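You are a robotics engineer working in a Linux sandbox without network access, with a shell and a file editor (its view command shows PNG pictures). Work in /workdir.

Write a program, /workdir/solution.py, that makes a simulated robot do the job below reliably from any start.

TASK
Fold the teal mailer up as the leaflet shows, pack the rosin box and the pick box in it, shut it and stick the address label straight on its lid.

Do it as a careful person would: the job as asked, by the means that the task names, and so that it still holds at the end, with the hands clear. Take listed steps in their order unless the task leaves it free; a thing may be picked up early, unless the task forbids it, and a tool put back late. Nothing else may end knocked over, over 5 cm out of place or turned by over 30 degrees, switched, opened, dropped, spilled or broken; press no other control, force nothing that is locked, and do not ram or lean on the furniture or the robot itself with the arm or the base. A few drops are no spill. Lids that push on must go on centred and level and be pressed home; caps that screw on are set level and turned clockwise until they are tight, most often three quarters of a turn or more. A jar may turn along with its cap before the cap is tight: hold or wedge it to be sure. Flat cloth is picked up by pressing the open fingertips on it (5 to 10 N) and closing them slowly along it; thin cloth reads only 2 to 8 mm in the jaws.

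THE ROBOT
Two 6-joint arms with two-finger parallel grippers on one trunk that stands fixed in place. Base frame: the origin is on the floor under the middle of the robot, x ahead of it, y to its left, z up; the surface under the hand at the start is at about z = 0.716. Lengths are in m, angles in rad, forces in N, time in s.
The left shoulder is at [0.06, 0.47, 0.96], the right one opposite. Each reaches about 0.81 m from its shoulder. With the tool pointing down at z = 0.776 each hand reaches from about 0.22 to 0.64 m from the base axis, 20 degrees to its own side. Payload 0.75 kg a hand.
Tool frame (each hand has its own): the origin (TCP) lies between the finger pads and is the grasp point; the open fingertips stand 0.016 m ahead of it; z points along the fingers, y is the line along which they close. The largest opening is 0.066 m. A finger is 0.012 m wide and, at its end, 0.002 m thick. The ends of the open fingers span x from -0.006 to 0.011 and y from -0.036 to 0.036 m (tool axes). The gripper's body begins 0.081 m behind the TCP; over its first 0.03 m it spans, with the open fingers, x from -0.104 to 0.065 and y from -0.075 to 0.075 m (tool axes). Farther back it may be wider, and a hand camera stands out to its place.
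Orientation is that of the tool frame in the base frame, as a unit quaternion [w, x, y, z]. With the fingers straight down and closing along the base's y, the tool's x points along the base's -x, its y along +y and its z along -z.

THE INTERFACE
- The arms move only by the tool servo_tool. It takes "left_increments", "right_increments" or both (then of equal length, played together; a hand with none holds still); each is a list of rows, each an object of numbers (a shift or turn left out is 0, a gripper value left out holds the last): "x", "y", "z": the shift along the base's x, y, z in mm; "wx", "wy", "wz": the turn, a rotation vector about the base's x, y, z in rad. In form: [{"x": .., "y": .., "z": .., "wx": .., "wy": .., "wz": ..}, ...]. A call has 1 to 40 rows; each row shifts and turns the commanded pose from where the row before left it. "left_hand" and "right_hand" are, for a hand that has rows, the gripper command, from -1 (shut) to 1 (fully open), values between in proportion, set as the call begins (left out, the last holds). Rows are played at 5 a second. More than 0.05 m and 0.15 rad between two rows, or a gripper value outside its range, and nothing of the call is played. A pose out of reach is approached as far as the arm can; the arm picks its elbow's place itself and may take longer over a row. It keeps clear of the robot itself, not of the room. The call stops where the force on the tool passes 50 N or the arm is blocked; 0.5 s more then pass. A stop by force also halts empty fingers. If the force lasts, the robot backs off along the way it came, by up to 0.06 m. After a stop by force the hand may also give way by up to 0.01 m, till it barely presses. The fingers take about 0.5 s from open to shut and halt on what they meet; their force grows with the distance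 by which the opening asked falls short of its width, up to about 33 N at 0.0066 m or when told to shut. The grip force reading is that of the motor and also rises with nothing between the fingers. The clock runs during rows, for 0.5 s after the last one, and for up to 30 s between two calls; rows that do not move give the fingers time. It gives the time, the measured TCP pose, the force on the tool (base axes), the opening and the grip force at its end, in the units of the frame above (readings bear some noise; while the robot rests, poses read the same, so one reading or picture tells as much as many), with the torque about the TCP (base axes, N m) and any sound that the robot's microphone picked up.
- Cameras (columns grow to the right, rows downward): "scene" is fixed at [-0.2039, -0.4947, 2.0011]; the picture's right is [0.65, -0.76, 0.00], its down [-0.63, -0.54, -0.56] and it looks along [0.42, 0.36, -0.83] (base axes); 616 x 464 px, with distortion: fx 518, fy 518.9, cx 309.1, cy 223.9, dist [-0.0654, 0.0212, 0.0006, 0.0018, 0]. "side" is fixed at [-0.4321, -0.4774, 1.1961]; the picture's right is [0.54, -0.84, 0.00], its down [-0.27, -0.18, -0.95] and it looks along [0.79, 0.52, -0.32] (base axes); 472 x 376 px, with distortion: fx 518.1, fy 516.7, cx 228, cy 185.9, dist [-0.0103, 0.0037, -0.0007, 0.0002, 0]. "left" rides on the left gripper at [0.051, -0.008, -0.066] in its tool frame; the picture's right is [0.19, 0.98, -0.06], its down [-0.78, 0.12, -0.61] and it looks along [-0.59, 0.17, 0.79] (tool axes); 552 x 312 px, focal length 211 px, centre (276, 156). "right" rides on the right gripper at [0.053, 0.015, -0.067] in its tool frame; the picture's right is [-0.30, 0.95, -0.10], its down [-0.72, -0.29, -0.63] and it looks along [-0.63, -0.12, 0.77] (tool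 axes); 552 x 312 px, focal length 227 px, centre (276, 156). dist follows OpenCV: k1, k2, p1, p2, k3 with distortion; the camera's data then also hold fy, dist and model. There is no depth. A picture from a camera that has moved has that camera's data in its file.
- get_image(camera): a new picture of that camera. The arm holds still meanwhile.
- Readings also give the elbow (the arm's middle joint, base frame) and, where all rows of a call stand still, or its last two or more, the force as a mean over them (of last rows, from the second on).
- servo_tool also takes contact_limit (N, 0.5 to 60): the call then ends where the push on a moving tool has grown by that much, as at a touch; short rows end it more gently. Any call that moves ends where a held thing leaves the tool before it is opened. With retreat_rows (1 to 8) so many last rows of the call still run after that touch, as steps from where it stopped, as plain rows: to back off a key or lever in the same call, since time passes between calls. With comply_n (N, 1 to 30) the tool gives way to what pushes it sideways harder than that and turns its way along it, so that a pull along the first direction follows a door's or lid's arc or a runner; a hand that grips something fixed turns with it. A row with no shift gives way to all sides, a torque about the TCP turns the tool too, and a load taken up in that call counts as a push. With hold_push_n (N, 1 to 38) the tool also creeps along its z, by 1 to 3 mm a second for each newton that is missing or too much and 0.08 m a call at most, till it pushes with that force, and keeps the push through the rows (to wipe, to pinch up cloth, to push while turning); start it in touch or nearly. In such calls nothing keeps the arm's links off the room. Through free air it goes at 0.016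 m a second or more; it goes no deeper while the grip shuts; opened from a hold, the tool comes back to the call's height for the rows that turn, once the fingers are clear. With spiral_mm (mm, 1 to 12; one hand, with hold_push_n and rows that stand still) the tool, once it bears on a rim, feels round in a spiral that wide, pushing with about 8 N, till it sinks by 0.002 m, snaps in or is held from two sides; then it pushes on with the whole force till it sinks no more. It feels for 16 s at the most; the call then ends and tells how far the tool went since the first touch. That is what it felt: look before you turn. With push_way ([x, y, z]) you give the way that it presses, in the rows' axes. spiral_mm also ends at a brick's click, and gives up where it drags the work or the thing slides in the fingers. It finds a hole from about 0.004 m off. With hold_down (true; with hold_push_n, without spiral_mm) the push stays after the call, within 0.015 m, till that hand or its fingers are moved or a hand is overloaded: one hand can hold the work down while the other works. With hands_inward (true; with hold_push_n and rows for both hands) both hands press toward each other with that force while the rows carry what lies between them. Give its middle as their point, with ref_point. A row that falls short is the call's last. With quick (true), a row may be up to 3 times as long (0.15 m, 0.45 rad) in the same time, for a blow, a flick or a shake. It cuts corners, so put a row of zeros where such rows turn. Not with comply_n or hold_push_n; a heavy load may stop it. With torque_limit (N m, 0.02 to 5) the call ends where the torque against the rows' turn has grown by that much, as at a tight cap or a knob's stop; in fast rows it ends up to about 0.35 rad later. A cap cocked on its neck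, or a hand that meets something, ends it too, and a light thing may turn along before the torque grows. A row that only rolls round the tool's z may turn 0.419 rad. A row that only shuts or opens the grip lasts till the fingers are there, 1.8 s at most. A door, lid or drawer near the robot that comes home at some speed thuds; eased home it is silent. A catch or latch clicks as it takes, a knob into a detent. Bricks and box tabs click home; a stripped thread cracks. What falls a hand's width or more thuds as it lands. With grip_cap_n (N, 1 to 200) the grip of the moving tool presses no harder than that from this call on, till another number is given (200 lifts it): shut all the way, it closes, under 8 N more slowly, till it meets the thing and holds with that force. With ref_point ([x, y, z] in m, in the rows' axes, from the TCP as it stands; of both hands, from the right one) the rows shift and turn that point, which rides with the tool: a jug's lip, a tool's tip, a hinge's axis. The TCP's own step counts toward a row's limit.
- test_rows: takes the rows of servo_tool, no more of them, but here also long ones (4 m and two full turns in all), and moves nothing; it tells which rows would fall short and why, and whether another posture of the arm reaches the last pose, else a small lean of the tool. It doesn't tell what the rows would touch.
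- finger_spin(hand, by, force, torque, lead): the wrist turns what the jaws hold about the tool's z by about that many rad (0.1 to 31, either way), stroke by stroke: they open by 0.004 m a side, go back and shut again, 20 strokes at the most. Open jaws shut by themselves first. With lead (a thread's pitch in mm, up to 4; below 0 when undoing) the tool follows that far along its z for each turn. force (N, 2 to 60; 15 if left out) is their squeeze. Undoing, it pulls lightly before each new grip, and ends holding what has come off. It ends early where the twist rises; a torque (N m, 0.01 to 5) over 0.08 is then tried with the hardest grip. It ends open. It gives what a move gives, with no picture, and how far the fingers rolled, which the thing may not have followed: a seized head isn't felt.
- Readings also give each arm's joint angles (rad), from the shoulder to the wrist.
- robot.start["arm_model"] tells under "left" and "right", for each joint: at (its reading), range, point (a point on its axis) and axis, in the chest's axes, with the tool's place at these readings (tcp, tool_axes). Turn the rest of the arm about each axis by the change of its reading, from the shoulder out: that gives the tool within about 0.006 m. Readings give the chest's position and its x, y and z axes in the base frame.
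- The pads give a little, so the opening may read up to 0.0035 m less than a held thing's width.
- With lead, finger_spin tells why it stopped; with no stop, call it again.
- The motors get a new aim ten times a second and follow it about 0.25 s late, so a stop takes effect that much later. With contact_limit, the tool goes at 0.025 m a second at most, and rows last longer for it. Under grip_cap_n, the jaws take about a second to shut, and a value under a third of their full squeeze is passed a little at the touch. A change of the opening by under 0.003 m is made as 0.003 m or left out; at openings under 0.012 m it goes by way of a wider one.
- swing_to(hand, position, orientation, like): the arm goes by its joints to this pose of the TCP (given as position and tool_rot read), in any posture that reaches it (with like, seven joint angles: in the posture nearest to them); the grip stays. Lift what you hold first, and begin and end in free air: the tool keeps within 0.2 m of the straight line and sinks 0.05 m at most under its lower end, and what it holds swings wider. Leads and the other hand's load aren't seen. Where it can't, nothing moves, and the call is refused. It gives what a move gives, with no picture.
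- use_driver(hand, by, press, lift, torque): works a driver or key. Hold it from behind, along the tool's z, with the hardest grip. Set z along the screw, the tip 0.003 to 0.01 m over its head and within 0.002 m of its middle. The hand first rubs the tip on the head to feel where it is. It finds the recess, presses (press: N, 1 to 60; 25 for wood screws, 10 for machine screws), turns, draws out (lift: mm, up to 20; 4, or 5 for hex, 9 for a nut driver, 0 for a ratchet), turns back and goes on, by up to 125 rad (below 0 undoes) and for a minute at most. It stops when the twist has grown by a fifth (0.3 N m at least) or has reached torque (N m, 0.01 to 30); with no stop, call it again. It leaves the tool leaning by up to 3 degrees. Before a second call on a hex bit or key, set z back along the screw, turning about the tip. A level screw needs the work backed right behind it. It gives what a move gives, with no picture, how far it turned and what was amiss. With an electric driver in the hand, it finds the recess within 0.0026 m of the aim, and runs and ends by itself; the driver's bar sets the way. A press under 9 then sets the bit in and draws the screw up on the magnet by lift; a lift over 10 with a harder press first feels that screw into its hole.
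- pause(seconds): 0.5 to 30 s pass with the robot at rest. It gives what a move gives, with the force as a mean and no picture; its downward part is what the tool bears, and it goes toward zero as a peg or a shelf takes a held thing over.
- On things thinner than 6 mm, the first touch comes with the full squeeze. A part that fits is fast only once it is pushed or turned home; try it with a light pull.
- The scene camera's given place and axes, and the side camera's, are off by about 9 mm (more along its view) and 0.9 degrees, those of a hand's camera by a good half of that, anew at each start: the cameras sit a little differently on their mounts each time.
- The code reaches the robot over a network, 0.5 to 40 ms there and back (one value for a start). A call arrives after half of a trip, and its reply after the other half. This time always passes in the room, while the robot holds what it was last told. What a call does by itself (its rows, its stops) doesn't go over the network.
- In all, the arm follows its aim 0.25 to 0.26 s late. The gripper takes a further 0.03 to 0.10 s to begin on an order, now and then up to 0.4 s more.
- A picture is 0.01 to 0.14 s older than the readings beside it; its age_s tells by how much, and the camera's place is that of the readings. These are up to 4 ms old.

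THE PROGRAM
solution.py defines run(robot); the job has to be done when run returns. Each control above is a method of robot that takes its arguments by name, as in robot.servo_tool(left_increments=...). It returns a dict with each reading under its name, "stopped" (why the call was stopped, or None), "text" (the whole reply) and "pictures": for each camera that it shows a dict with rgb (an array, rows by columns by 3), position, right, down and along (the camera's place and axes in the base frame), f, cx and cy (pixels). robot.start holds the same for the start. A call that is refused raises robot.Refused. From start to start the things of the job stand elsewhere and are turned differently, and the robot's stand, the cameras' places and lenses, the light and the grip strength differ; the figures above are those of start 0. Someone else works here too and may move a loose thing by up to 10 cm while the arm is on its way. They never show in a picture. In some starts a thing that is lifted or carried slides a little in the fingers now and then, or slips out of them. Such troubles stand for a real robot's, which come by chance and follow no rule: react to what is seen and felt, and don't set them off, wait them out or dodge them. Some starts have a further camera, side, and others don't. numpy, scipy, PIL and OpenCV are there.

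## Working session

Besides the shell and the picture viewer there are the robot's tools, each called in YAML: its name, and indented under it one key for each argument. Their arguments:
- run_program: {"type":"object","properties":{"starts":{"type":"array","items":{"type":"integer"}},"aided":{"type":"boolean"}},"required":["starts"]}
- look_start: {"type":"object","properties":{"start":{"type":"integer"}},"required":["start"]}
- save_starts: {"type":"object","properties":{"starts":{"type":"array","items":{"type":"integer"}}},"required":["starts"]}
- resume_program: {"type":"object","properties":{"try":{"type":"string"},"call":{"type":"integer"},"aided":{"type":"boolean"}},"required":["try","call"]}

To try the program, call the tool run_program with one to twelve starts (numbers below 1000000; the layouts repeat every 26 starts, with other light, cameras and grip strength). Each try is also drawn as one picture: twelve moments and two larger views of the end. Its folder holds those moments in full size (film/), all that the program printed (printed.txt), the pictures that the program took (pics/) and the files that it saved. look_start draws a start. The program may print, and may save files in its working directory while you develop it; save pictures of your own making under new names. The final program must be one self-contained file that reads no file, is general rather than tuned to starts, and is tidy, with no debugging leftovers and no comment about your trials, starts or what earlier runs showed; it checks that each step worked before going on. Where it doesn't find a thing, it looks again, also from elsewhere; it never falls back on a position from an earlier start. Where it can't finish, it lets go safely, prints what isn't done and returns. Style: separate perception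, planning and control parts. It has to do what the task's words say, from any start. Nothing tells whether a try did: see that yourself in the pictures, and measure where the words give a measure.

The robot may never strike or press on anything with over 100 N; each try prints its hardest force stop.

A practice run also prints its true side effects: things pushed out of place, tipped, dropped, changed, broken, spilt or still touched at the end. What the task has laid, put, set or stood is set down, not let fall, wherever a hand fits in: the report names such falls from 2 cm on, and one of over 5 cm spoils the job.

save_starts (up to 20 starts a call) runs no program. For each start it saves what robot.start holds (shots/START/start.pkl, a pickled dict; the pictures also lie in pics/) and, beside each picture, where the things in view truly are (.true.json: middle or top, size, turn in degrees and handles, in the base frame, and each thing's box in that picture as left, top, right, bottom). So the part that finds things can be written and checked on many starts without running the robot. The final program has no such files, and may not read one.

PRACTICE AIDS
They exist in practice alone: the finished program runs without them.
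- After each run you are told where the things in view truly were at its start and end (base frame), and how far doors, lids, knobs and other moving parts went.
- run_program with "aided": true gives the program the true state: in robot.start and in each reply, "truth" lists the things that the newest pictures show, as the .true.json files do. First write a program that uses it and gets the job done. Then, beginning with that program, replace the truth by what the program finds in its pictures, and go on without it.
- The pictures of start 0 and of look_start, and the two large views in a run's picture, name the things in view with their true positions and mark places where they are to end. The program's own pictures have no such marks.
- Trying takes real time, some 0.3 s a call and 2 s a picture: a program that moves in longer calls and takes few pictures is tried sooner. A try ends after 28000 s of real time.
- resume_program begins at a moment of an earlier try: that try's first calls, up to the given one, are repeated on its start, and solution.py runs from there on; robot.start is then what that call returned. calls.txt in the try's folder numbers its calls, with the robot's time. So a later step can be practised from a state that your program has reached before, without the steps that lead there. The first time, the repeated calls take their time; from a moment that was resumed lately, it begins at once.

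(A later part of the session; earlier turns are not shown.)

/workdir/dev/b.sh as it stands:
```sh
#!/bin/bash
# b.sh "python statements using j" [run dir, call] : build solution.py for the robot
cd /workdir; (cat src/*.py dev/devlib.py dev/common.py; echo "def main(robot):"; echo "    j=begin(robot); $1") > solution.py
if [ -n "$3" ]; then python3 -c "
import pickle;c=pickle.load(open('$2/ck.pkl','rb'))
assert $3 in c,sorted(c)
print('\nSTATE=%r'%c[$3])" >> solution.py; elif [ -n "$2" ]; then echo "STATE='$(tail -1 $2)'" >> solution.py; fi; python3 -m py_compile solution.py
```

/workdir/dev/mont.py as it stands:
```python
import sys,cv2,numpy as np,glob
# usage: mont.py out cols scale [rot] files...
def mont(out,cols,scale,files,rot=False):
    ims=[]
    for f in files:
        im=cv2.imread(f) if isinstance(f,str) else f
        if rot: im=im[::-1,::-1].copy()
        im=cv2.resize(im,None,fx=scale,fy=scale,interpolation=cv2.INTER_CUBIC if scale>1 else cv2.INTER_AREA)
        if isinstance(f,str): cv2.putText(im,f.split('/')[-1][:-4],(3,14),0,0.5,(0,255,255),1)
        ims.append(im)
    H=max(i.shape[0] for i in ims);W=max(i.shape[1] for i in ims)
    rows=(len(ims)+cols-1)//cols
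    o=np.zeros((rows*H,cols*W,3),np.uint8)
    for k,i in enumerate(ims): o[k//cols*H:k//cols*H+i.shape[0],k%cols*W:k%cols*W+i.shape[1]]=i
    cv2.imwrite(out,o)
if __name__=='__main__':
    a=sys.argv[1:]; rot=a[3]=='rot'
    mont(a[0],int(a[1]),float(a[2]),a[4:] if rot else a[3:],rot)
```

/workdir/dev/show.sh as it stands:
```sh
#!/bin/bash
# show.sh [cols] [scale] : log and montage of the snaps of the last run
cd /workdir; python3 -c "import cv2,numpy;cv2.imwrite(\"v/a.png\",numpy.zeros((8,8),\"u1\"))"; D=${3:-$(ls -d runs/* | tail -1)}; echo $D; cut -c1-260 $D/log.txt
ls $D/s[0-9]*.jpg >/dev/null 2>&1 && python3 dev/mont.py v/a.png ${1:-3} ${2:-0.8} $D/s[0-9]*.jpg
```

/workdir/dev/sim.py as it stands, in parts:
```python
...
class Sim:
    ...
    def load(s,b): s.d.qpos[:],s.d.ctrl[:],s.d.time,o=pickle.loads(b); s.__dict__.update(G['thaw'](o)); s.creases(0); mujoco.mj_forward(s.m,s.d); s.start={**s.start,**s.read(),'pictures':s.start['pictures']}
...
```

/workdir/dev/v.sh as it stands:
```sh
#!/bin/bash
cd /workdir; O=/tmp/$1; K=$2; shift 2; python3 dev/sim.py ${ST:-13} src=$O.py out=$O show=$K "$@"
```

```bash
cd /workdir; cat src/a_geometry.py src/b_models.py src/d_control.py
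```

```text
"""Fold a roll-end mailer, pack two small boxes in it, shut it and label it.

Parts: geometry and models, perception, control, planning, and the job itself.
Lengths are in metres and angles in radians unless a name says otherwise.
"""
import cv2
import numpy as np
from scipy.ndimage import gaussian_filter1d, map_coordinates

MM = 1e-3
DEG = np.pi / 180
HANDS = ("left", "right")
EX, EY, EZ = np.eye(3)


# ======================================================================================
# Geometry
# ======================================================================================

def unit(v):
    v = np.asarray(v, float)
    return v / (np.linalg.norm(v, axis=-1, keepdims=True) + 1e-12)


def cross(a, b):
    a, b = np.asarray(a, float), np.asarray(b, float)
    return a[..., [1, 2, 0]] * b[..., [2, 0, 1]] - a[..., [2, 0, 1]] * b[..., [1, 2, 0]]


def rotation(vector):
    return cv2.Rodrigues(np.asarray(vector, float))[0]


def rotation_vector(matrix):
    skew = 0.5 * np.array([matrix[2, 1] - matrix[1, 2], matrix[0, 2] - matrix[2, 0],
                           matrix[1, 0] - matrix[0, 1]])
    if np.trace(matrix) > 3 - 1e-6:
        return skew
    return cv2.Rodrigues(np.ascontiguousarray(matrix))[0].ravel()


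def wrap(angle, period=2 * np.pi):
    return (angle + period / 2) % period - period / 2


class Pose:
    """A rigid transform: position p and rotation matrix R."""

    def __init__(self, p=(0, 0, 0), R=None):
        self.p = np.array(p, float)
        self.R = np.eye(3) if R is None else R

    def __mul__(self, other):
        return Pose(self.p + self.R @ other.p, self.R @ other.R)

    def __call__(self, points):
        return np.asarray(points) @ self.R.T + self.p

    def inverse(self):
        return Pose(-self.R.T @ self.p, self.R.T)

    def shifted(self, shift):
        return Pose(self.p + shift, self.R)

    def nudged(self, twist):
        return Pose(self.p + twist[:3], rotation(twist[3:]) @ self.R)

    def twist_to(self, other):
        return np.r_[other.p - self.p, rotation_vector(other.R @ self.R.T)]

    @property
    def yaw(self):
        return np.arctan2(self.R[1, 0], self.R[0, 0])

    @staticmethod
    def about(point, axis, angle):
        R = rotation(np.asarray(axis, float) * angle)
        return Pose(point - R @ point, R)


# ======================================================================================
# Models: the arm, the fingers and the mailer's die cut
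# ======================================================================================

TIP = Pose([2.8 * MM, 0, 16 * MM])      # middle of the fingertips in the tool frame
FULL_OPENING = 66 * MM


def read_tool(reading, hand):
    w, *v = reading[hand + "_tool_rot"]
    return Pose(reading[hand + "_position"], rotation(2 * np.arctan2(np.linalg.norm(v), w) * unit(v)))


class Kinematics:
    """One arm's nominal kinematics, from the model that the robot gives."""

    def __init__(self, start, hand):
        model = start["arm_model"][hand]
        chest = Pose(start["chest position"], np.array(start["chest axes"]).T)
        self.hand = hand
        self.used = [i for i, axis in enumerate(model["axis"]) if any(axis)]
        self.rest = np.array(model["at"])[self.used]
        self.limits = np.array(model["range"])[self.used]
        self.points = chest(np.array(model["point"])[self.used])
        self.axes = unit(np.array(model["axis"])[self.used] @ chest.R.T)
        u, _, vt = np.linalg.svd(np.array(model["tool_axes"]).T)
        self.tool = chest * Pose(model["tcp"], u @ vt)

    def chain(self, q):
        """The tool's pose, and a point on and the direction of each joint's axis."""
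        R, shift = np.eye(3), np.zeros(3)
        points, axes = np.empty((6, 3)), np.empty((6, 3))
        for i in range(6):
            points[i], axes[i] = R @ self.points[i] + shift, R @ self.axes[i]
            R = R @ rotation(self.axes[i] * (q[i] - self.rest[i]))
            shift = points[i] - R @ self.points[i]
        return Pose(shift, R) * self.tool, points, axes

    def forward(self, q):
        return self.chain(q)[0]

    def jacobian(self, q, at=None):
        tool, points, axes = self.chain(q)
        return np.vstack([cross(axes, (tool.p if at is None else at) - points).T, axes.T])

    def inverse(self, pose, seed):
        """Joint angles near the seed that give the pose, or None."""
        q = np.array(seed, float)
        for _ in range(40):
            tool, points, axes = self.chain(q)
            error = tool.twist_to(pose)
            if np.abs(error).max() < 2e-5:
                return q
            J = np.vstack([cross(axes, tool.p - points).T, axes.T])
            step = np.linalg.solve(J.T @ J + 1e-6 * np.eye(6), J.T @ error)
            q += step * min(1, 0.4 / np.abs(step).max())
            q[2] = max(q[2], 0.23)
        return None

    def posture(self, pose, seed):
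        """Joint angles for a pose that may be far from the seed, with the wrist bent its usual way."""
        start = self.forward(seed)
        q = self.inverse(start.nudged(start.twist_to(pose) / 2), seed)
        q = self.inverse(pose, seed if q is None else q)
        if q is None:
            return None
        return wrap(q if q[4] > 0 else q * [1, 1, 1, 1, -1, 1] + [0, 0, 0, np.pi, 0, np.pi])

    def slack(self, q):
        """How far the joints are from the nearest limit."""
        return min(np.min(q - self.limits[:, 0]), np.min(self.limits[:, 1] - q))

    def read(self, reading):
        """Joint angles, sharpened by the more finely given tool position."""
        q = np.array(reading[self.hand + "_joint angles"])[self.used]
        J = self.jacobian(q)[:3]
        error = reading[self.hand + "_position"] - self.forward(q).p
        return q + J.T @ np.linalg.solve(J @ J.T + 0.01 * np.eye(3), error)

    def gravity(self, q):
        """Rough torque of the arm's own weight on each joint."""
        tool, points, axes = self.chain(q)
        forearm = points[4] - points[2]
        lumps = ((0.80, points[1] + 0.7 * (points[2] - points[1]), 2),
                 (0.32, points[2] + 0.35 * forearm, 3), (0.41, points[2] + 0.83 * forearm, 4),
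                 (0.12, tool([0, 0, -0.155]), 5), (0.60, tool([-0.02, 0, -0.095]), 6))
        torque = np.zeros(6)
        for mass, at, joints in lumps:
            lever = at - points[:joints]
            torque[:joints] += 9.81 * mass * (lever[:, 0] * axes[:joints, 1] - lever[:, 1] * axes[:joints, 0])
        return torque


def finger_outline(opening):
    """Points, tangents and outward directions of the fingers' edges, in the tool frame."""
    rows = []
    for side in (1, -1):
        y = opening / 2 - 0.18 * MM
        for back in np.arange(3, 36, 2) * MM:
            z = 16 * MM - back
            rows.append(([-2.17 * MM - 0.343 * back, side * (y + 0.089 * back), z],
                         [-0.343, side * 0.089, -1], [-1, 0, 0]))
            rows.append(([7.8 * MM + 0.202 * back, side * (y + 0.88 * MM + 0.429 * back), z],
                         [0.202, side * 0.429, -1], [1, side, 0.3]))
        rows += [([x, side * y, 16 * MM], [1, 0, 0], [0, 0, 1]) for x in np.linspace(0, 5.8, 6) * MM]
    return tuple(np.array(column, float) for column in zip(*rows))


# The mailer's frame: origin in the middle of its floor, in the card's middle plane;
# x to its right, y toward the lid, z up. The die cut is given in millimetres.
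CARD = 3 * MM


class Panel:
    def __init__(self, parent, pivot, axis, outline):
        outline = np.array(outline, float)
        if cv2.contourArea(outline.astype(np.float32), oriented=True) < 0:
            outline = outline[::-1]
        self.parent = parent
        self.pivot = np.r_[pivot, 0] * MM
        self.axis = np.asarray(axis, float)
        self.outline = np.c_[outline, np.zeros(len(outline))] * MM


def die_cut():
    def both_sides(half):
        return half + [(-x, y) for x, y in half[::-1]]

    panels = {
        "floor": Panel(None, (0, 0), EX, both_sides([(93.2, -54), (93.2, 54)])),
        "front": Panel("floor", (0, -54), -EX, both_sides([(90, -116.3), (90, -54)])),
        "back": Panel("floor", (0, 54), EX, both_sides([(90, 54), (90, 117)])),
        "lid": Panel("back", (0, 117), EX, both_sides([(82, 117), (82, 221.7)])),
        "tuck": Panel("lid", (0, 221.7), EX,
                      both_sides([(77.6, 221.7), (77, 256), (74.5, 266), (68, 274), (58, 277.3)])),
    }
    ear = [(90, 57), (134, 57), (138, 61), (138, 98.5), (113.5, 113), (90, 114.5)]
    for side, sign in (("left", -1), ("right", 1)):
        for name, parent, outline in (
                ("front ear", "front", [(x, -y) for x, y in ear]),
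                ("back ear", "back", ear),
                ("outer", "floor", [(93.2, -55.3), (156.2, -55.3), (156.2, 55.3), (93.2, 55.3)]),
                ("top", side + " outer", [(156.2, -51.5), (163.2, -51.2), (163.2, 51.2), (156.2, 51.5)]),
                ("inner", side + " top", [(163.2, -51.2), (222, -48.3), (222, 48.3), (163.2, 51.2)]),
                ("wing", "lid", [(82, 119), (93, 121), (105, 128), (115, 137), (134.3, 163),
                                 (134.3, 196), (82, 213)])):
            panels[f"{side} {name}"] = Panel(parent, (sign * outline[0][0], 0), -sign * EY,
                                             [(sign * x, y) for x, y in outline])
    return panels


PANELS = die_cut()
CREASES = [name for name in PANELS if name != "floor"]


def panel_poses(floor, angles):
    """Where each panel's flat coordinates go for these crease angles."""
    poses = {"floor": floor}
    for name in CREASES:
        panel = PANELS[name]
        poses[name] = poses[panel.parent] * Pose.about(panel.pivot, panel.axis, angles.get(name, 0.0))
    return poses


# ======================================================================================
# Control
# ======================================================================================

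class Trouble(Exception):
    """A step cannot be done or did not work."""


class Servo:
    """Learns how far one soft arm rests from its command, so that commands can lead by that much.

    Its unknowns: the error of the command as booked here (6), and each joint's friction (6) and sag (6).
    """

    STIFFNESS = np.array([100, 265, 227, 78, 37, 10.0])

    def __init__(self, arm, q):
        self.arm = arm
        self.state = np.r_[np.zeros(6), 3, 19, 10, 5, 5, 6, 0, 3.7, 1.5, 16, 3, 0] * 1e-3
        self.cov = np.diag(np.square(np.r_[np.zeros(6), 2, 6, 4, 2, 2, 2, 0.1, 0.7, 1.5, 8, 8, 20] * 1e-3))
        self.way = np.zeros(6)
        self.rebook(q)

    def rebook(self, q):
        """Guess the robot's own command anew, after it has set it by itself."""
        self.command = self.arm.forward(q + self.lead(q, self.way))
        self.state[:6] = 0
        self.cov[:6] = 0
        self.cov[:, :6] = 0
        self.cov[:6, :6] = np.diag([0.012] * 3 + [0.04] * 3) ** 2

    @staticmethod
    def loaded(weight):
        """The friction of the two big joints grows with the weight that they bear."""
        return np.r_[1, 0.4 + 0.6 * abs(weight[1]) / 7, 0.6 + 0.4 * abs(weight[2]) / 3, 1, 1, 1]

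    def lead(self, q, way):
        weight = self.arm.gravity(q)
        return self.state[6:12] * self.loaded(weight) * way - self.state[12:] * weight

    def learn(self, q, settled):
        """Update from where the arm came to rest in free air; settled marks joints that kept one way."""
        aim = self.arm.inverse(self.command, q)
        if aim is None:
            return
        weight = self.arm.gravity(q)
        to_joints = np.linalg.pinv(self.arm.jacobian(aim), 1e-3)
        slopes = np.c_[-to_joints[:, :3], -to_joints[:, 3:] @ self.command.R,
                       np.diag(self.way * self.loaded(weight)), -np.diag(weight)]
        noise = np.where(settled, [0.002, 0.003, 0.004, 0.005, 0.005, 0.005], self.state[6:12] + 0.005)
        surprise = aim - q - slopes @ self.state
        self.cov += np.diag(np.square(np.r_[[0.1] * 3, [0.2] * 3, [0.15] * 6, 0, 0.03, 0.08, 0.5, 0.5, 1] * 1e-3))
        expected = slopes @ self.cov @ slopes.T
        noise = noise ** 2 * np.maximum(1, surprise ** 2 / (np.diag(expected) + noise ** 2) / 3)
        gain = self.cov @ slopes.T @ np.linalg.inv(expected + np.diag(noise))
        self.state += gain @ surprise
        self.cov -= gain @ slopes @ self.cov
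        self.command = self.command.nudged(np.r_[self.state[:3], self.command.R @ self.state[3:6]])
        self.state[:6] = 0


class Arms:
    """Moves the fingertips along paths given in the world's frame."""

    def __init__(self, robot, world):
        self.robot, self.world = robot, world
        self.reading = robot.start
        self.servos = {hand: Servo(world.arms[hand], world.joints[hand]) for hand in HANDS}
        self.push = {hand: np.zeros(6) for hand in HANDS}
        self.heard = ""

    def look(self, camera):
        view = View(camera, self.robot.get_image(camera=camera)["pictures"][camera])
        self.world.place(view)
        return view

    def _call(self, **arguments):
        self.reading = self.robot.servo_tool(**arguments)
        self.world.follow(self.reading)
        self.heard += self.reading["text"]
        return not self.reading["stopped"] and "out of reach" not in self.reading["text"]

    def joint_path(self, hand, tips, seed=None):
        """True joint angles for each fingertip pose, or None if one is out of reach."""
        arm, to_base, from_tip = self.world.arms[hand], self.world.base(hand).inverse(), TIP.inverse()
        path = [self.world.true_joints(hand) if seed is None else seed]
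        for tip in tips:
            path.append(arm.inverse(to_base * tip * from_tip, path[-1]))
            if path[-1] is None:
                return None

    def swing(self, hand, goal):
        """Poses along the straight line to the goal, turned as the joints would turn them."""
        arm, base, start = self.world.arms[hand], self.world.base(hand), self.world.tip(hand)
        first = self.world.true_joints(hand)
        last = arm.posture(base.inverse() * goal * TIP.inverse(), first)
        if last is None:
            raise Trouble(f"the {hand} hand cannot reach where it has to go")
        return [Pose(start.p + share * (goal.p - start.p), base.R @ arm.forward(first + share * (last - first)).R)
                for share in (0.25, 0.5, 0.75, 1)]

    def _rows(self, hand, tips, pushes):
        """Rows that lead the soft joints so that the fingertips follow the poses and give the pushes."""
        world, servo, arm = self.world, self.servos[hand], self.world.arms[hand]
        path = self.joint_path(hand, tips)
        if path is None or arm.slack(path[1:]) < -0.02:
            raise Trouble(f"the {hand} hand cannot reach where it has to go")
        rows, travel = [], world.travel[hand]
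        for before, true, push in zip(path, path[1:], pushes):
            to_joints = (arm.jacobian(true, (arm.forward(true) * TIP).p) / servo.STIFFNESS).T
            load, more_load = to_joints @ push, to_joints @ (push - self.push[hand])
            servo.way = np.clip(servo.way + (true - before + more_load) / 0.0015, -1, 1)
            travel = np.clip(travel + (true - before) / 0.0015, -1, 1)
            q = true - world.joint_error(hand, true, travel)
            command = arm.forward(np.clip(q + servo.lead(q, servo.way) + load, *(arm.limits + [0.01, -0.01]).T))
            step = servo.command.twist_to(command)
            step /= max(1, np.linalg.norm(step[:3]) / 0.049, np.linalg.norm(step[3:]) / 0.148)
            servo.command, self.push[hand] = servo.command.nudged(step), push
            rows.append(dict(zip(("x", "y", "z", "wx", "wy", "wz"), np.r_[step[:3] / MM, step[3:]].tolist())))
        last = np.diff(path[-6:], axis=0)
        return rows, np.all(last * servo.way > -1e-4, axis=0) & (np.abs(last.sum(axis=0)) > 0.006)

    def move(self, paths, speed=0.12, push=None, grip=None, free=False, **options):
        """Take each hand through its list of fingertip poses, the lists in step with each other.

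        push: the force and torque that a hand is to exert (one for the path, or one for each pose);
        grip: its opening; free: nothing is touched, so the servo may learn from the move.
        """
        paths = {hand: [path] if isinstance(path, Pose) else list(path) for hand, path in paths.items()}
        count = max(map(len, paths.values()))
        corners, forces = {}, {}
        for hand, path in paths.items():
            corners[hand] = [self.world.tip(hand)] + path + path[-1:] * (count - len(path))
            wanted = np.broadcast_to((push or {}).get(hand, np.zeros(6)), (count, 6))
            forces[hand] = np.vstack([self.push[hand], wanted])
        tips, pushes = {hand: [] for hand in paths}, {hand: [] for hand in paths}
        for i in range(count):
            twists = {hand: corners[hand][i].twist_to(corners[hand][i + 1]) for hand in paths}
            steps = int(max(max(np.linalg.norm(t[:3]) / (0.2 * speed), np.linalg.norm(t[3:]) / 0.11)
                            for t in twists.values())) + 1
            shares = list(np.arange(1, steps + 1) / steps)
            if i == count - 1:
                shares[-1:] = [1 - 0.4 / steps, 1 - 0.1 / steps, 1]
            for hand in paths:
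                tips[hand] += [corners[hand][i].nudged(twists[hand] * s) for s in shares]
                pushes[hand] += [forces[hand][i] * (1 - s) + forces[hand][i + 1] * s for s in shares]
        plans = {hand: self._rows(hand, tips[hand], pushes[hand]) for hand in paths}
        options.update({hand + "_hand": float(np.clip(2 * width / FULL_OPENING - 1, -1, 1))
                        for hand, width in (grip or {}).items()})
        total = len(next(iter(tips.values())))
        for first in range(0, total, 40):
            rows = {hand + "_increments": plan[0][first:first + 40] for hand, plan in plans.items()}
            if not self._call(**rows, **options):
                for hand in paths:
                    self.servos[hand].rebook(self.world.joints[hand])
                    self.push[hand] = np.zeros(6)
                return False
        if free:
            for hand, (_, settled) in plans.items():
                self.servos[hand].learn(self.world.joints[hand], settled)
        return True

    def reach(self, paths, within=1.5 * MM, **options):
        """A move through free air, corrected until the fingertips are where they should be."""
        done = self.move(paths, free=True, **options)
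        goals = {hand: path if isinstance(path, Pose) else path[-1] for hand, path in paths.items()}
        for _ in range(3):
            off = {hand: goal for hand, goal in goals.items()
                   if np.linalg.norm(goal.p - self.world.tip(hand).p) > within}
            if not off:
                return True
            done = self.move(off, speed=0.06, free=True)
        return done

    def grip(self, hand, width, **options):
        self._call(**{hand + "_increments": [{"x": 0.0}] * 3,
                      hand + "_hand": float(np.clip(2 * width / FULL_OPENING - 1, -1, 1))}, **options)
        return self.world.opening[hand]
```

```bash
cd /workdir; cat src/c_perception.py
```

```text
# ======================================================================================
# Perception
# ======================================================================================

class View:
    """One picture with its lens."""

    def __init__(self, camera, data):
        self.camera = camera
        self.rgb = cv2.GaussianBlur(np.asarray(data["rgb"], np.float32), (0, 0), 0.7)
        self.focal = np.array([data["f"], data.get("fy", data["f"])], float)
        self.centre = np.array([data["cx"], data["cy"]], float)
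        if "dist" in data:
            lens = np.array([[self.focal[0], 0, self.centre[0]], [0, self.focal[1], self.centre[1]], [0, 0, 1]])
            self.rgb = cv2.undistort(self.rgb, lens, np.asarray(data["dist"], float))
        u, _, vt = np.linalg.svd(np.c_[data["right"], data["down"], data["along"]])
        self.stated = Pose(data["position"], u @ vt)
        self.pose = self.stated
        self.size = np.array(self.rgb.shape[1::-1])

    def project(self, points):
        local = (points - self.pose.p) @ self.pose.R
        return self.centre + self.focal * local[..., :2] / np.maximum(local[..., 2:], 1e-3)

    def rays(self, pixels):
        flat = (np.asarray(pixels, float) - self.centre) / self.focal
        return np.concatenate([flat, np.ones_like(flat[..., :1])], axis=-1) @ self.pose.R.T

    def on_level(self, pixels, height):
        rays = self.rays(pixels)
        return self.pose.p + rays * (height - self.pose.p[2]) / np.minimum(rays[..., 2:], -1e-3)

    def shows(self, points, margin=4):
        pixels = self.project(points)
        ahead = (points - self.pose.p) @ self.pose.R[:, 2] > 0.02
        return ahead & np.all((pixels > margin) & (pixels < self.size - 1 - margin), axis=-1)

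    def across(self, points, tangents, outwards):
        """Pixels of edge points, the edges' outward normals there, and pixels per metre along these."""
        pixels = self.project(points)
        along = unit(self.project(points + 1e-4 * tangents) - pixels)
        normals = np.c_[along[:, 1], -along[:, 0]]
        normals *= np.where(np.sum((self.project(points + 1e-4 * outwards) - pixels) * normals, 1) < 0, -1, 1)[:, None]
        slopes = np.stack([np.sum((self.project(points + 1e-5 * e) - pixels) * normals, 1) / 1e-5
                           for e in (EX, EY, EZ)], axis=1)
        return pixels, normals, slopes

    @staticmethod
    def sample(image, pixels):
        return map_coordinates(image, [pixels[..., 1], pixels[..., 0]], order=1, mode="nearest")

    @property
    def brightness(self):
        return self.rgb.max(axis=2)

    @property
    def teal_excess(self):
        return np.minimum(self.rgb[..., 1], self.rgb[..., 2]) - self.rgb[..., 0]

    @property
    def tealness(self):
        return self.teal_excess / (self.teal_excess + 2 * self.rgb[..., 0] + 30)


def find_steps(view, pixels, normals, reach, signal, inside, outside):
    """Along each normal, the offset at which the signal drops from an inside to an outside pixel."""
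    offsets = np.arange(-np.ceil(reach.max()) - 3, np.ceil(reach.max()) + 3.1, 0.5)
    lines = pixels[:, None] + offsets[None, :, None] * normals[:, None]
    drop = -gaussian_filter1d(view.sample(signal, lines), 1.5, axis=1, order=1)
    fits = np.roll(view.sample(inside.astype(np.float32), lines) > 0.5, 6, axis=1)
    fits &= np.roll(view.sample(outside.astype(np.float32), lines) > 0.5, -6, axis=1)
    fits &= (np.abs(offsets) <= reach[:, None]) & np.all((lines > 2) & (lines < view.size - 3), axis=2)
    fits &= (drop >= np.roll(drop, 1, axis=1)) & (drop >= np.roll(drop, -1, axis=1)) & (drop > 0.5)
    best = (drop * fits * np.exp(-(offsets / reach[:, None]) ** 2)).argmax(axis=1).clip(1, len(offsets) - 2)
    rows = np.arange(len(pixels))
    before, peak, after = drop[rows, best - 1], drop[rows, best], drop[rows, best + 1]
    refined = offsets[best] + 0.25 * np.clip((before - after) / (before - 2 * peak + after - 1e-9), -2, 2)
    return refined, fits[rows, best]


def cut_edges(spacing=4 * MM):
    """Samples of the blank's cut edges: panel index, point, tangent and outward direction."""
    rows = []
    for index, panel in enumerate(PANELS.values()):
        for a, b in zip(panel.outline, np.roll(panel.outline, -1, axis=0)):
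            length, tangent = np.linalg.norm(b - a), unit(b - a)
            outward = cross(tangent, EZ)
            for along in np.arange(2.5 * MM, length - 2 * MM, spacing):
                beyond = (a + along * tangent + 1 * MM * outward)[:2] / MM
                if all(cv2.pointPolygonTest((other.outline[:, :2] / MM).astype(np.float32), tuple(beyond), False) < 0
                       for other in PANELS.values()):
                    rows.append((index, a + along * tangent, tangent, outward))
    return tuple(np.array(column) for column in zip(*rows))


CUT_EDGES = cut_edges()


def card_hits(poses, origin, targets):
    """For rays from origin through the targets: how far (target = 1) each meets card, else infinity."""
    nearest = np.full(len(targets), np.inf)
    for name, panel in PANELS.items():
        to_flat = poses[name].inverse()
        start = to_flat(origin)
        rays = to_flat(targets) - start
        reach = -start[2] / np.where(np.abs(rays[:, 2]) < 1e-9, 1e-9, rays[:, 2])
        hits = start[:2] + reach[:, None] * rays[:, :2]
        corners = panel.outline[:, :2]
        sides = np.roll(corners, -1, axis=0) - corners
        relative = hits[:, None] - corners
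        inside = np.all(sides[:, 0] * relative[..., 1] - sides[:, 1] * relative[..., 0] >= 0, axis=1)
        nearest = np.where(inside & (reach > 0), np.minimum(nearest, reach), nearest)
    return nearest


class World:
    """A Kalman filter over the arms' and cameras' errors and the mailer's pose and creases.

    Its frame is near the base frame, with the table level.
    """

    DRIFT = np.array([2, 2, 3, 4, 4, 4]) * 1e-3

    def __init__(self, start):
        self.arms = {hand: Kinematics(start, hand) for hand in HANDS}
        self.joints = {hand: self.arms[hand].read(start) for hand in HANDS}
        self.travel = {hand: np.zeros(6) for hand in HANDS}
        self.opening = {hand: start[hand + "_width"] for hand in HANDS}
        self.mounts = {hand: self.arms[hand].forward(self.joints[hand]).inverse()
                       * View(hand, start["pictures"][hand]).stated for hand in HANDS}
        spreads = {"mailer": [0.1, 0.1, 8 * MM, 1e-4, 1e-4, 1.0], "creases": [1e-3] * len(CREASES)}
        for camera in ("scene", "side"):
            spreads[camera] = [7 * MM] * 3 + [0.01] * 3
        for hand in HANDS:
            spreads[hand, "offset"] = [0.015, 0.02, 0.02, 0.03, 0.03, 0.03]
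            spreads[hand, "drift"] = self.DRIFT
            spreads[hand, "backlash"] = [0.002] * 6
            spreads[hand, "flex"] = [1e-6, 1e-3, 3e-3, 0.015, 0.015, 0.03]
            spreads[hand, "base"] = [4 * MM] * 3 + [0.008] * 3
            spreads[hand, "mount"] = [4.5 * MM] * 3 + [0.006] * 3
        ends = np.cumsum([len(spread) for spread in spreads.values()])
        self.at = {key: np.arange(end - len(spreads[key]), end) for key, end in zip(spreads, ends)}
        self.at.update({name: self.at["creases"][[i]] for i, name in enumerate(CREASES)})
        self.state = np.zeros(ends[-1])
        self.cov = np.diag(np.concatenate(list(spreads.values())) ** 2)
        self.state[self.at["mailer"][2]] = 0.72
        for hand in HANDS:
            self.state[self.at[hand, "backlash"]] = 0.0015

    def __getitem__(self, key):
        return self.state[self.at[key]]

    # ---- what the state says -----------------------------------------------------------

    @property
    def mailer(self):
        x = self["mailer"]
        return Pose(x[:3], rotation([x[3], x[4], 0]) @ rotation(EZ * x[5]))

    @property
    def table(self):
        return self["mailer"][2] - CARD / 2

    @property
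    def creases(self):
        return dict(zip(CREASES, self["creases"]))

    def base(self, hand):
        error = self[hand, "base"]
        return Pose.about(self.arms[hand].points[0], error[3:], 1).shifted(error[:3])

    def joint_error(self, hand, q, travel):
        """True less read joint angles; travel is -1..1 by the way that each joint last went."""
        return (self[hand, "offset"] + self[hand, "drift"] - self[hand, "backlash"] * travel
                + self[hand, "flex"] * self.arms[hand].gravity(q))

    def true_joints(self, hand):
        return self.joints[hand] + self.joint_error(hand, self.joints[hand], self.travel[hand])

    def tool(self, hand):
        return self.base(hand) * self.arms[hand].forward(self.true_joints(hand))

    def tip(self, hand):
        return self.tool(hand) * TIP

    def mount(self, hand):
        return self.mounts[hand].nudged(self[hand, "mount"])

    def place(self, view):
        """Give the view its best pose; returns how that pose moves with the state."""
        camera = view.camera
        motion = np.zeros((6, len(self.state)))
        if camera not in HANDS:
            view.pose = view.stated.nudged(self[camera])
            motion[:, self.at[camera]] = np.eye(6)
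            return motion
        arm, tool = self.arms[camera], self.tool(camera)
        view.pose = tool * self.mount(camera)
        J = arm.jacobian(self.true_joints(camera), view.pose.p)
        by_base = np.eye(6)
        by_base[:3, 3:] = cross(np.eye(3), view.pose.p - arm.points[0]).T
        for part, block in (("offset", J), ("drift", J), ("backlash", -J * self.travel[camera]),
                            ("flex", J * arm.gravity(self.joints[camera])), ("base", by_base),
                            ("mount", np.kron(np.eye(2), tool.R))):
            motion[:, self.at[camera, part]] = block
        return motion

    # ---- what changes it ---------------------------------------------------------------

    def follow(self, reading):
        """Take in the readings after a move."""
        for hand in HANDS:
            q = self.arms[hand].read(reading)
            moved = q - self.joints[hand]
            self.joints[hand] = q
            self.opening[hand] = reading[hand + "_width"]
            self.travel[hand] = np.clip(self.travel[hand] + moved / 0.005, -1, 1)
            kept = np.exp(-np.linalg.norm(moved) / 1.0)
            index = self.at[hand, "drift"]
            self.state[index] *= kept
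            self.cov[index] *= kept
            self.cov[:, index] *= kept
            self.cov[index, index] += (1 - kept ** 2) * self.DRIFT ** 2

    def assume(self, index, values, spreads):
        self.state[index] = values
        self.cov[index] = 0
        self.cov[:, index] = 0
        self.cov[index, index] = np.square(spreads)

    def assume_mailer(self, pose, shift, turn):
        self.assume(self.at["mailer"][[0, 1, 5]], [pose.p[0], pose.p[1], pose.yaw], [shift, shift, turn])

    def loosen_mailer(self, shift, turn):
        index = self.at["mailer"][[0, 1, 5]]
        self.cov[index, index] += np.square([shift, shift, turn])

    def assume_creases(self, degrees, spread_degrees):
        for name, angle in degrees.items():
            self.assume(self.at[name], angle * DEG, spread_degrees * DEG)

    def _fit(self, measure, rounds=(1, 0.7, 0.5, 0.3, 0.15, 0.07, 0, 0)):
        """Iterated robust update. measure(reach_of) gives residuals in pixels, their slopes by the
        state and the number of edge points looked for. Returns how many fit, and their share."""
        prior, information = self.state.copy(), np.linalg.inv(self.cov)
        for share in rounds:
            def reach_of(slopes):
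                spread = np.sqrt(np.sum((slopes @ self.cov) * slopes, axis=1))
                return np.maximum(share * np.minimum(2.5 * spread, 45), 3.0)

            residuals, slopes, sought = measure(reach_of)
            if len(residuals) < 10:
                self.state = prior
                return 0, 0.0
            scale, step = reach_of(slopes) / 4, np.zeros_like(prior)
            for widen in (4, 2, 1, 1):
                weights = 1 / (1 + ((residuals - slopes @ step) / (widen * scale)) ** 2) / (1 + scale) ** 2
                total = information + (slopes.T * weights) @ slopes
                step = np.linalg.solve(total, (slopes.T * weights) @ residuals + information @ (prior - self.state))
            self.state = self.state + step
        self.cov = np.linalg.inv(total)
        self.cov = (self.cov + self.cov.T) / 2
        good = int(np.sum(np.abs(residuals - slopes @ step) < 1.2))
        return good, good / sought

    def _update(self, measure, least_share):
        before = self.state.copy(), self.cov.copy()
        good, share = self._fit(measure)
        if share < least_share:
            self.state, self.cov = before
        return good, share

    def see_fingers(self, view):
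        """Fit a hand camera's seat to the outline of that hand's open fingers."""
        hand = view.camera
        points, tangents, outwards = finger_outline(self.opening[hand])
        brightness = view.brightness

        def measure(reach_of):
            view.pose = self.mount(hand)
            pixels, normals, by_point = view.across(points, tangents, outwards)
            slopes = np.zeros((len(points), len(self.state)))
            slopes[:, self.at[hand, "mount"]] = -np.c_[by_point, cross(points - view.pose.p, by_point)]
            offsets, found = find_steps(view, pixels, normals, reach_of(slopes), -brightness,
                                        brightness < 75, brightness > 80)
            return offsets[found], slopes[found], len(points)

        return self._update(measure, 0.6)

    def see_mailer(self, view, least_share=0.4):
        """Fit everything to the mailer's outline against what lies behind it."""
        owners, flat_points, flat_tangents, flat_outwards = CUT_EDGES
        signal, tealness = view.teal_excess, view.tealness
        inside, outside = tealness > 0.1, (tealness < 0) & (view.brightness > 70)

        def measure(reach_of):
            camera_motion = self.place(view)
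            poses = panel_poses(self.mailer, self.creases)
            turns = np.array([poses[name].R for name in PANELS])[owners]
            points = np.einsum("nij,nj->ni", turns, flat_points) + np.array([poses[name].p for name in PANELS])[owners]
            tangents, outwards = (np.einsum("nij,nj->ni", turns, v) for v in (flat_tangents, flat_outwards))
            sight = unit(view.pose.p - points)
            facing = np.sum(sight * turns[:, :, 2], axis=1)
            points = points + turns[:, :, 2] * (np.sign(facing) * CARD / 2)[:, None]
            pixels, normals, by_point = view.across(points, tangents, outwards)
            clear = np.isinf(card_hits(poses, view.pose.p, view.pose.p + view.rays(pixels + 5 * normals)))
            keep = view.shows(points) & clear & (np.abs(facing) > 0.15)
            keep &= view.sample(view.brightness, pixels) > 50
            if not keep.any():
                return [], [], 1
            points, by_point = points[keep], by_point[keep]
            slopes = -np.c_[by_point, cross(points - view.pose.p, by_point)] @ camera_motion
            slopes[:, self.at["mailer"]] = np.c_[by_point, cross(points - self.mailer.p, by_point)]
            for index, name in enumerate(PANELS):
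                mine = owners[keep] == index
                while name != "floor" and mine.any():
                    panel = PANELS[name]
                    swing = cross(poses[name].R @ panel.axis, points[mine] - poses[name](panel.pivot))
                    slopes[mine, self.at[name][0]] = np.sum(swing * by_point[mine], axis=1)
                    name = panel.parent
            offsets, found = find_steps(view, pixels[keep], normals[keep], reach_of(slopes), signal, inside, outside)
            view.matches = pixels[keep], normals[keep], offsets, found, owners[keep]
            return offsets[found], slopes[found], len(points)

        result = self._update(measure, least_share)
        self.place(view)
        return result


def locate_blank(world, views, cell=4 * MM):
    """Rough pose of the flat blank: its shape matched to the teal seen on the table. Also a score."""
    xs, ys = np.arange(-0.1, 0.9, cell), np.arange(-0.64, 0.64, cell)
    grid = np.stack([*np.meshgrid(xs, ys), np.full((len(ys), len(xs)), world.table + CARD)], axis=-1)
    evidence = np.zeros(grid.shape[:2], np.float32)
    for view in views:
        world.place(view)
        votes = (view.tealness > 0.12).astype(np.float32) - ((view.tealness < -0.03) & (view.brightness > 80))
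        evidence += view.sample(votes, view.project(grid)) * view.shows(grid)
    half = int(0.29 / cell)
    best = (-np.inf, None)
    for yaw in np.arange(-180, 180, 3) * DEG:
        shape = np.zeros((2 * half + 1,) * 2, np.float32)
        for panel in PANELS.values():
            corners = (panel.outline @ rotation(EZ * yaw).T)[:, :2] / cell + half
            cv2.fillConvexPoly(shape, np.round(corners * 16).astype(np.int32), 1.0, shift=4)
        _, score, _, (column, row) = cv2.minMaxLoc(cv2.matchTemplate(evidence, shape, cv2.TM_CCORR))
        if score / shape.sum() > best[0]:
            best = score / shape.sum(), Pose([xs[column + half], ys[row + half], 0], rotation(EZ * yaw))
    return best
```

```bash
cd /workdir; ls /tmp/w* | head; tail -5 /tmp/w/log.txt; dev/v.sh w 43 eyes="[(3,-5,3),(6,0,.7)]"; python3 dev/mont.py v/b.png 1 1.6 runs/003_start0/pics/006_left.png
```

```text
/tmp/w.py

/tmp/w:
ck.pkl
film.pkl
log.txt
pics.pkl
saves.pkl
84 L -22,0,96 F-10,-11,1 | LO=4 LI=9 RO=2 M466,28,727/-90 {L:LI0}
85 L -197,0,130 |
EXC Trouble('the left hand cannot reach where it has to go') roll_side>go>_move>move>_rows
   self.go(hand, roll, roll.but(x=140), roll.but(x=110, z=100), roll.but(x=80, z=103), roll.but(x=55, z=90),
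  q [ 0.35  0.38  1.54  0.03  0.58 -3.2 ] [ 0.69  0.63  1.93  0.5   1.03 -2.48]
```

View /workdir/v/a.png

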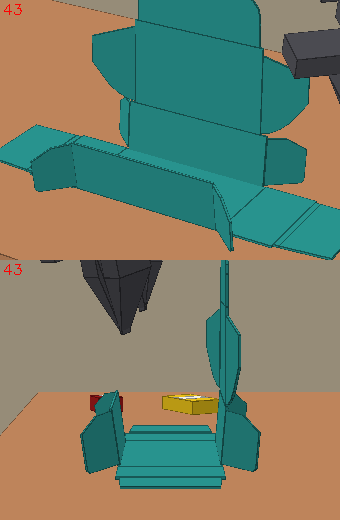

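View /workdir/v/b.png

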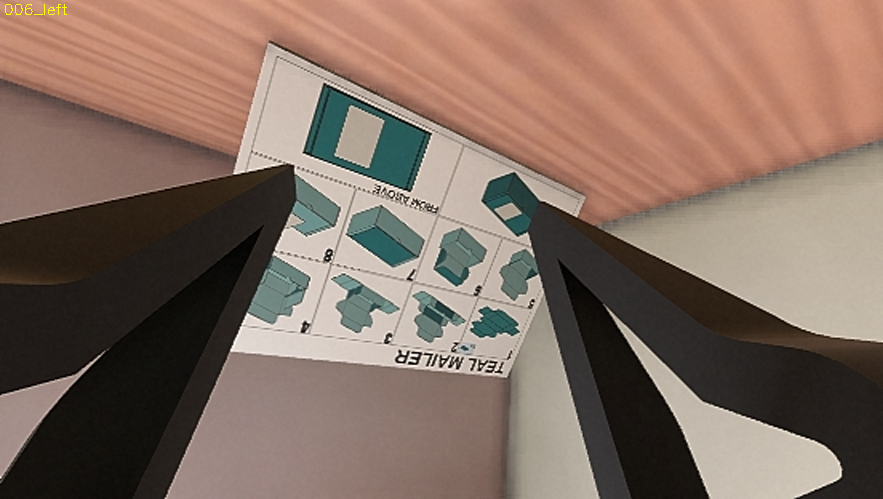

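```bash
cd /workdir; dev/b.sh "j.fold_back_wall('right'); snap('scene','side')" runs/020_start13 63
```

```text
(no output)
```

resume_program:
  try: "020_start13"
  call: 63
  aided: true

```text
start 13: the program ran to its end; ended at 161 s after 23 calls; force stops 3, the hardest at 55 N; side effects: the hand isn't clear of kit label; picture: runs/024_start13/film.png
truly, at the start (base frame, m): teal mailer middle [0.331, 0.014, 0.727], turned -101.0 degrees; rosin box middle [0.228, 0.272, 0.736], turned -67.0 degrees; teal mailer inside top [0.335, 0.013, 0.729], turned -101.0 degrees; pick box middle [0.398, 0.339, 0.735], turned 32.0 degrees; address label middle [0.462, -0.254, 0.801], turned -101.0 degrees; teal mailer right outer wall middle [0.308, -0.109, 0.727], turned to -0.0 degrees (shut 90.0, open 0.0); teal mailer right wall top middle [0.301, -0.143, 0.727], turned to 0.0 degrees (shut 90.0, open 0.0); teal mailer right back ear middle [0.393, -0.113, 0.727], turned to 0.0 degrees (shut 90.0, open 0.0); teal mailer right inner wall middle [0.295, -0.177, 0.727], turned to 0.0 degrees (shut 90.0, open 0.0); teal mailer right front ear middle [0.227, -0.082, 0.727], turned to -0.0 degrees (shut 90.0, open 0.0); teal mailer back wall middle [0.415, -0.002, 0.727], turned to -0.0 degrees (shut 90.0, open 0.0); teal mailer right lid wing middle [0.478, -0.12, 0.727], turned to 0.0 degrees (shut 90.0, open 0.0); teal mailer front wall middle [0.247, 0.03, 0.727], turned to 0.0 degrees (shut 90.0, open 0.0); teal mailer lid middle [0.497, -0.017, 0.727], turned to -0.0 degrees (shut 90.0, open 0.0); label feeder middle [0.502, -0.262, 0.763], turned -101.0 degrees; teal mailer left inner wall middle [0.366, 0.205, 0.727], turned to 0.0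 degrees (shut 90.0, open 0.0)
truly, at the end (base frame, m): teal mailer middle [0.381, 0.036, 0.73], turned -94.0 degrees; rosin box middle [0.228, 0.272, 0.736], turned -67.0 degrees; teal mailer inside top [0.385, 0.036, 0.731], turned -94.0 degrees; pick box middle [0.398, 0.339, 0.735], turned 32.0 degrees; address label middle [0.479, -0.248, 0.801], turned -102.0 degrees; teal mailer left outer wall middle [0.389, 0.161, 0.73], turned to 0.1 degrees (shut 90.0, open 0.0); teal mailer left wall top middle [0.392, 0.196, 0.73], turned to 0.2 degrees (shut 90.0, open 0.0); teal mailer left front ear middle [0.321, 0.149, 0.764], turned to -37.9 degrees (shut 90.0, open 0.0); teal mailer left inner wall middle [0.394, 0.23, 0.73], turned to 0.2 degrees (shut 90.0, open 0.0); teal mailer left back ear middle [0.472, 0.144, 0.727], turned to 0.4 degrees (shut 90.0, open 0.0); teal mailer right lid wing middle [0.543, -0.08, 0.727], turned to 0.4 degrees (shut 90.0, open 0.0); teal mailer front wall middle [0.329, 0.04, 0.764], turned to 90.2 degrees (shut 90.0, open 0.0); teal mailer right back ear middle [0.457, -0.083, 0.727], turned to -0.0 degrees (shut 90.0, open 0.0); label feeder middle [0.518, -0.256, 0.763], turned -102.0 degrees; teal mailer back wall middle [0.466, 0.03, 0.727], turned to 3.2 degrees (shut 90.0, open 0.0); teal mailer left lid wing middle [0.557, 0.13, 0.727], turned to 0.3 degrees (shut 90.0, open 0.0)
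truly, parts that move: teal mailer right outer wall turns from 90 (shut) to 0 (open) degrees: -0 at the start, -0 to 0.1 on the way, -0 at the end; teal mailer right wall top turns from 90 (shut) to 0 (open) degrees: 0 at the start, 0 to 0.2 on the way, 0.2 at the end; teal mailer right back ear turns from 90 (shut) to 0 (open) degrees: 0 at the start, 0 to 13 on the way, -0 at the end; teal mailer right inner wall turns from 90 (shut) to 0 (open) degrees: 0 at the start, 0 to 0.1 on the way, 0.1 at the end; teal mailer right front ear turns from 90 (shut) to 0 (open) degrees: -0 at the start, -38 to -0 on the way, -37.9 at the end; teal mailer back wall turns from 90 (shut) to 0 (open) degrees: -0 at the start, -0 to 21 on the way, 3.2 at the end; teal mailer right lid wing turns from 90 (shut) to 0 (open) degrees: 0 at the start, 0 to 0.4 on the way, 0.4 at the end; teal mailer front wall turns from 90 (shut) to 0 (open) degrees: 0 at the start, 0 to 90.6 on the way, 90.2 at the end
```

```bash
cd /workdir; dev/show.sh 2 0.9
```

```text
runs/024_start13
64 R 107,84,31 w65.7 | front=91 LFE=-38 RFE=-38? M384,40,727/-93
65 see right 124 0.94 est [385.6  41.  726.9] -93.0 dtip [-2.4 -0.7  0.2] front=91 LFE=-38 RFE=-38
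66 R 107,85,6 |
67 R 107,84,2 F0,2,25 |
68 R 108,85,0 e2,1,1 F11,-11,22 w64.7 |
69 R 108,84,-1 w65.3 |
70 R 108,85,-1 e2,1,-1 w60.1 | M385,39,727/-93
71 R 112,77,12 e6,0,-1 w58.7 | front=90 back=21 RBE=13 M381,38,727/-94
72 R 105,79,74 w66.0 | back=3 M379,38,730/-94/tilt3
73 R 139,163,91 e-5,-15,-6 |
74 R 146,180,97 e1,2,1 |
75 L -56,-20,11 w0.0 |
76 L -55,-20,5 e0,2,4 F-6,-4,36 | M380,37,727/-94
77 see right 171 0.7 est [384.   37.9 727.1] -94.5 dtip [-8.4  6.3  1.9] front=91 back=3 LFE=-38 RFE=-38
78 R 126,198,83 e1,20,54 | M381,37,727/-94 stopped in row 6 (right hand): the force on the tool passed its limit at 50 N (the readings are from after the stop); the commande
79 R 126,198,85 e1,20,56 F11,-5,45 | M380,37,727/-94
80 R 126,198,84 e1,20,56 | M381,36,727/-94 stopped in row 3 (right hand): the force on the tool passed its limit at 55 N (the readings are from after the stop); the commande
81 R 125,197,84 e1,19,56 F18,-20,37 | M380,36,727/-94
82 R 125,198,84 e-42,103,-57 | M381,36,727/-94 stopped in row 3 (right hand): the force on the tool passed its limit at 55 N (the readings are from after the stop); the commande
83 L -40,-10,43 e15,12,31 | M381,36,730/-94/tilt3
84 L -123,-12,16 e5,10,14 |
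85 see right 135 0.66 est [387.   34.8 727.3] -94.0 dtip [-0.  -2.5  0.7] front=89 LFE=-38 RFE=-38
86 R 128,180,112 e62,20,70 w0.0 | stopped in row 15 (right hand): the arm was blocked (hand on something outside); the commanded pose is now the measured one
EXC Trouble('the right hand cannot reach where it has to go') fold_back_wall>go>_move>move>_rows
   self.go(hand, *map(pushing, np.linspace(45, 162, 14)), pushing(162), press=[0] * 14 + [4])
  q [0.35 0.76 1.33 1.34 0.77 1.47] [0.71 0.96 1.89 2.04 0.95 3.95]
```

```bash
cd /workdir; cat dev/lay.py dev/lay2.py dev/lib.py; python3 - <<'E'
import json,glob
for n in (2,7,13):
    for g in glob.glob(f'shots/{n}/pics/*.true.json'):
        for t in json.load(open(g))['things']:
            if 'leaf' in t['name']: print(n,t)
E
python3 dev/lay.py
```

```text
from lib import *
def truth_of(n):
    T={}
    for g in glob.glob(f'/workdir/shots/{n}/pics/*.true.json'):
        for t in json.load(open(g))['things']: T[t['name']]=t
    return T
if __name__=='__main__':
  tiles=[]
  for n in range(26):
    T=truth_of(n); im=np.full((170,270,3),255,'u1'); px=lambda P:np.c_[135-P[:,1]*250,200-P[:,0]*250].round().astype('i4')
    m=T['teal mailer']; M=Pose(m['centre'],rotation(EZ*m['yaw']*DEG))
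    for p in PANELS.values(): cv2.fillPoly(im,[px(M(p.outline))],(160,160,40)); cv2.polylines(im,[px(Pose([.37,0,0],rotation(-EZ*np.pi/2))(p.outline))],True,(0,0,0))
    for k,c in(('rosin box',(0,0,200)),('pick box',(0,200,230)),('label feeder',(60,60,60)),('address label',(200,200,200))):
        if k in T: t=T[k]; cv2.fillPoly(im,[px(Pose(t['centre'],rotation(EZ*t['yaw']*DEG))(np.array([[1,1,0],[1,-1,0],[-1,-1,0],[-1,1,0]])*t['size']/2))],c)
    cv2.line(im,(0,157),(270,157),(0,0,255)); cv2.putText(im,str(n),(3,14),0,.5,(0,0,0)); cv2.rectangle(im,(0,0),(269,169),(0,0,0)); tiles.append(im)
  tiles+=[tiles[0]*0]*4; cv2.imwrite('/workdir/v/a.png',np.vstack([np.hstack(tiles[i:i+5]) for i in range(0,30,5)]))
from lay import *
tiles=[]
for n in range(26):
    st=pickle.load(open(f'/workdir/shots/{n}/start.pkl','rb')); T=truth_of(n); z=T['teal mailer']['foot_top_z'][0]
    xs,ys=np.arange(.8,.36,-.003),np.arange(.7,-.1,-.003); g=np.stack([*np.meshgrid(xs,ys,indexing='ij'),np.full((len(xs),len(ys)),z)],-1)
    v=View('scene',st['pictures']['scene']); u=v.project(g).astype('f4'); im=cv2.remap(v.rgb,u[...,0],u[...,1],1)[...,::-1].astype('u1').copy()
    for x in(.5,.6,.7): cv2.line(im,(0,int((.8-x)/.003)),(300,int((.8-x)/.003)),(0,0,255))
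    for y in(.2,.4): cv2.line(im,(int((.7-y)/.003),0),(int((.7-y)/.003),200),(255,0,0))
    cv2.putText(im,str(n),(3,14),0,.5,(0,255,0)); tiles.append(im)
tiles+=[tiles[0]*0]*4; cv2.imwrite('/workdir/v/a.png',np.vstack([np.hstack(tiles[i:i+5]) for i in range(0,30,5)]))
print({k for n in range(26) for k in truth_of(n) if 'teal' not in k})
import glob,pickle,sys,json,os
src=''.join(open(f).read() for f in sorted(glob.glob('/workdir/src/*.py')))+open('/workdir/dev/devlib.py').read()
exec(compile(src,'all','exec'),globals())
```

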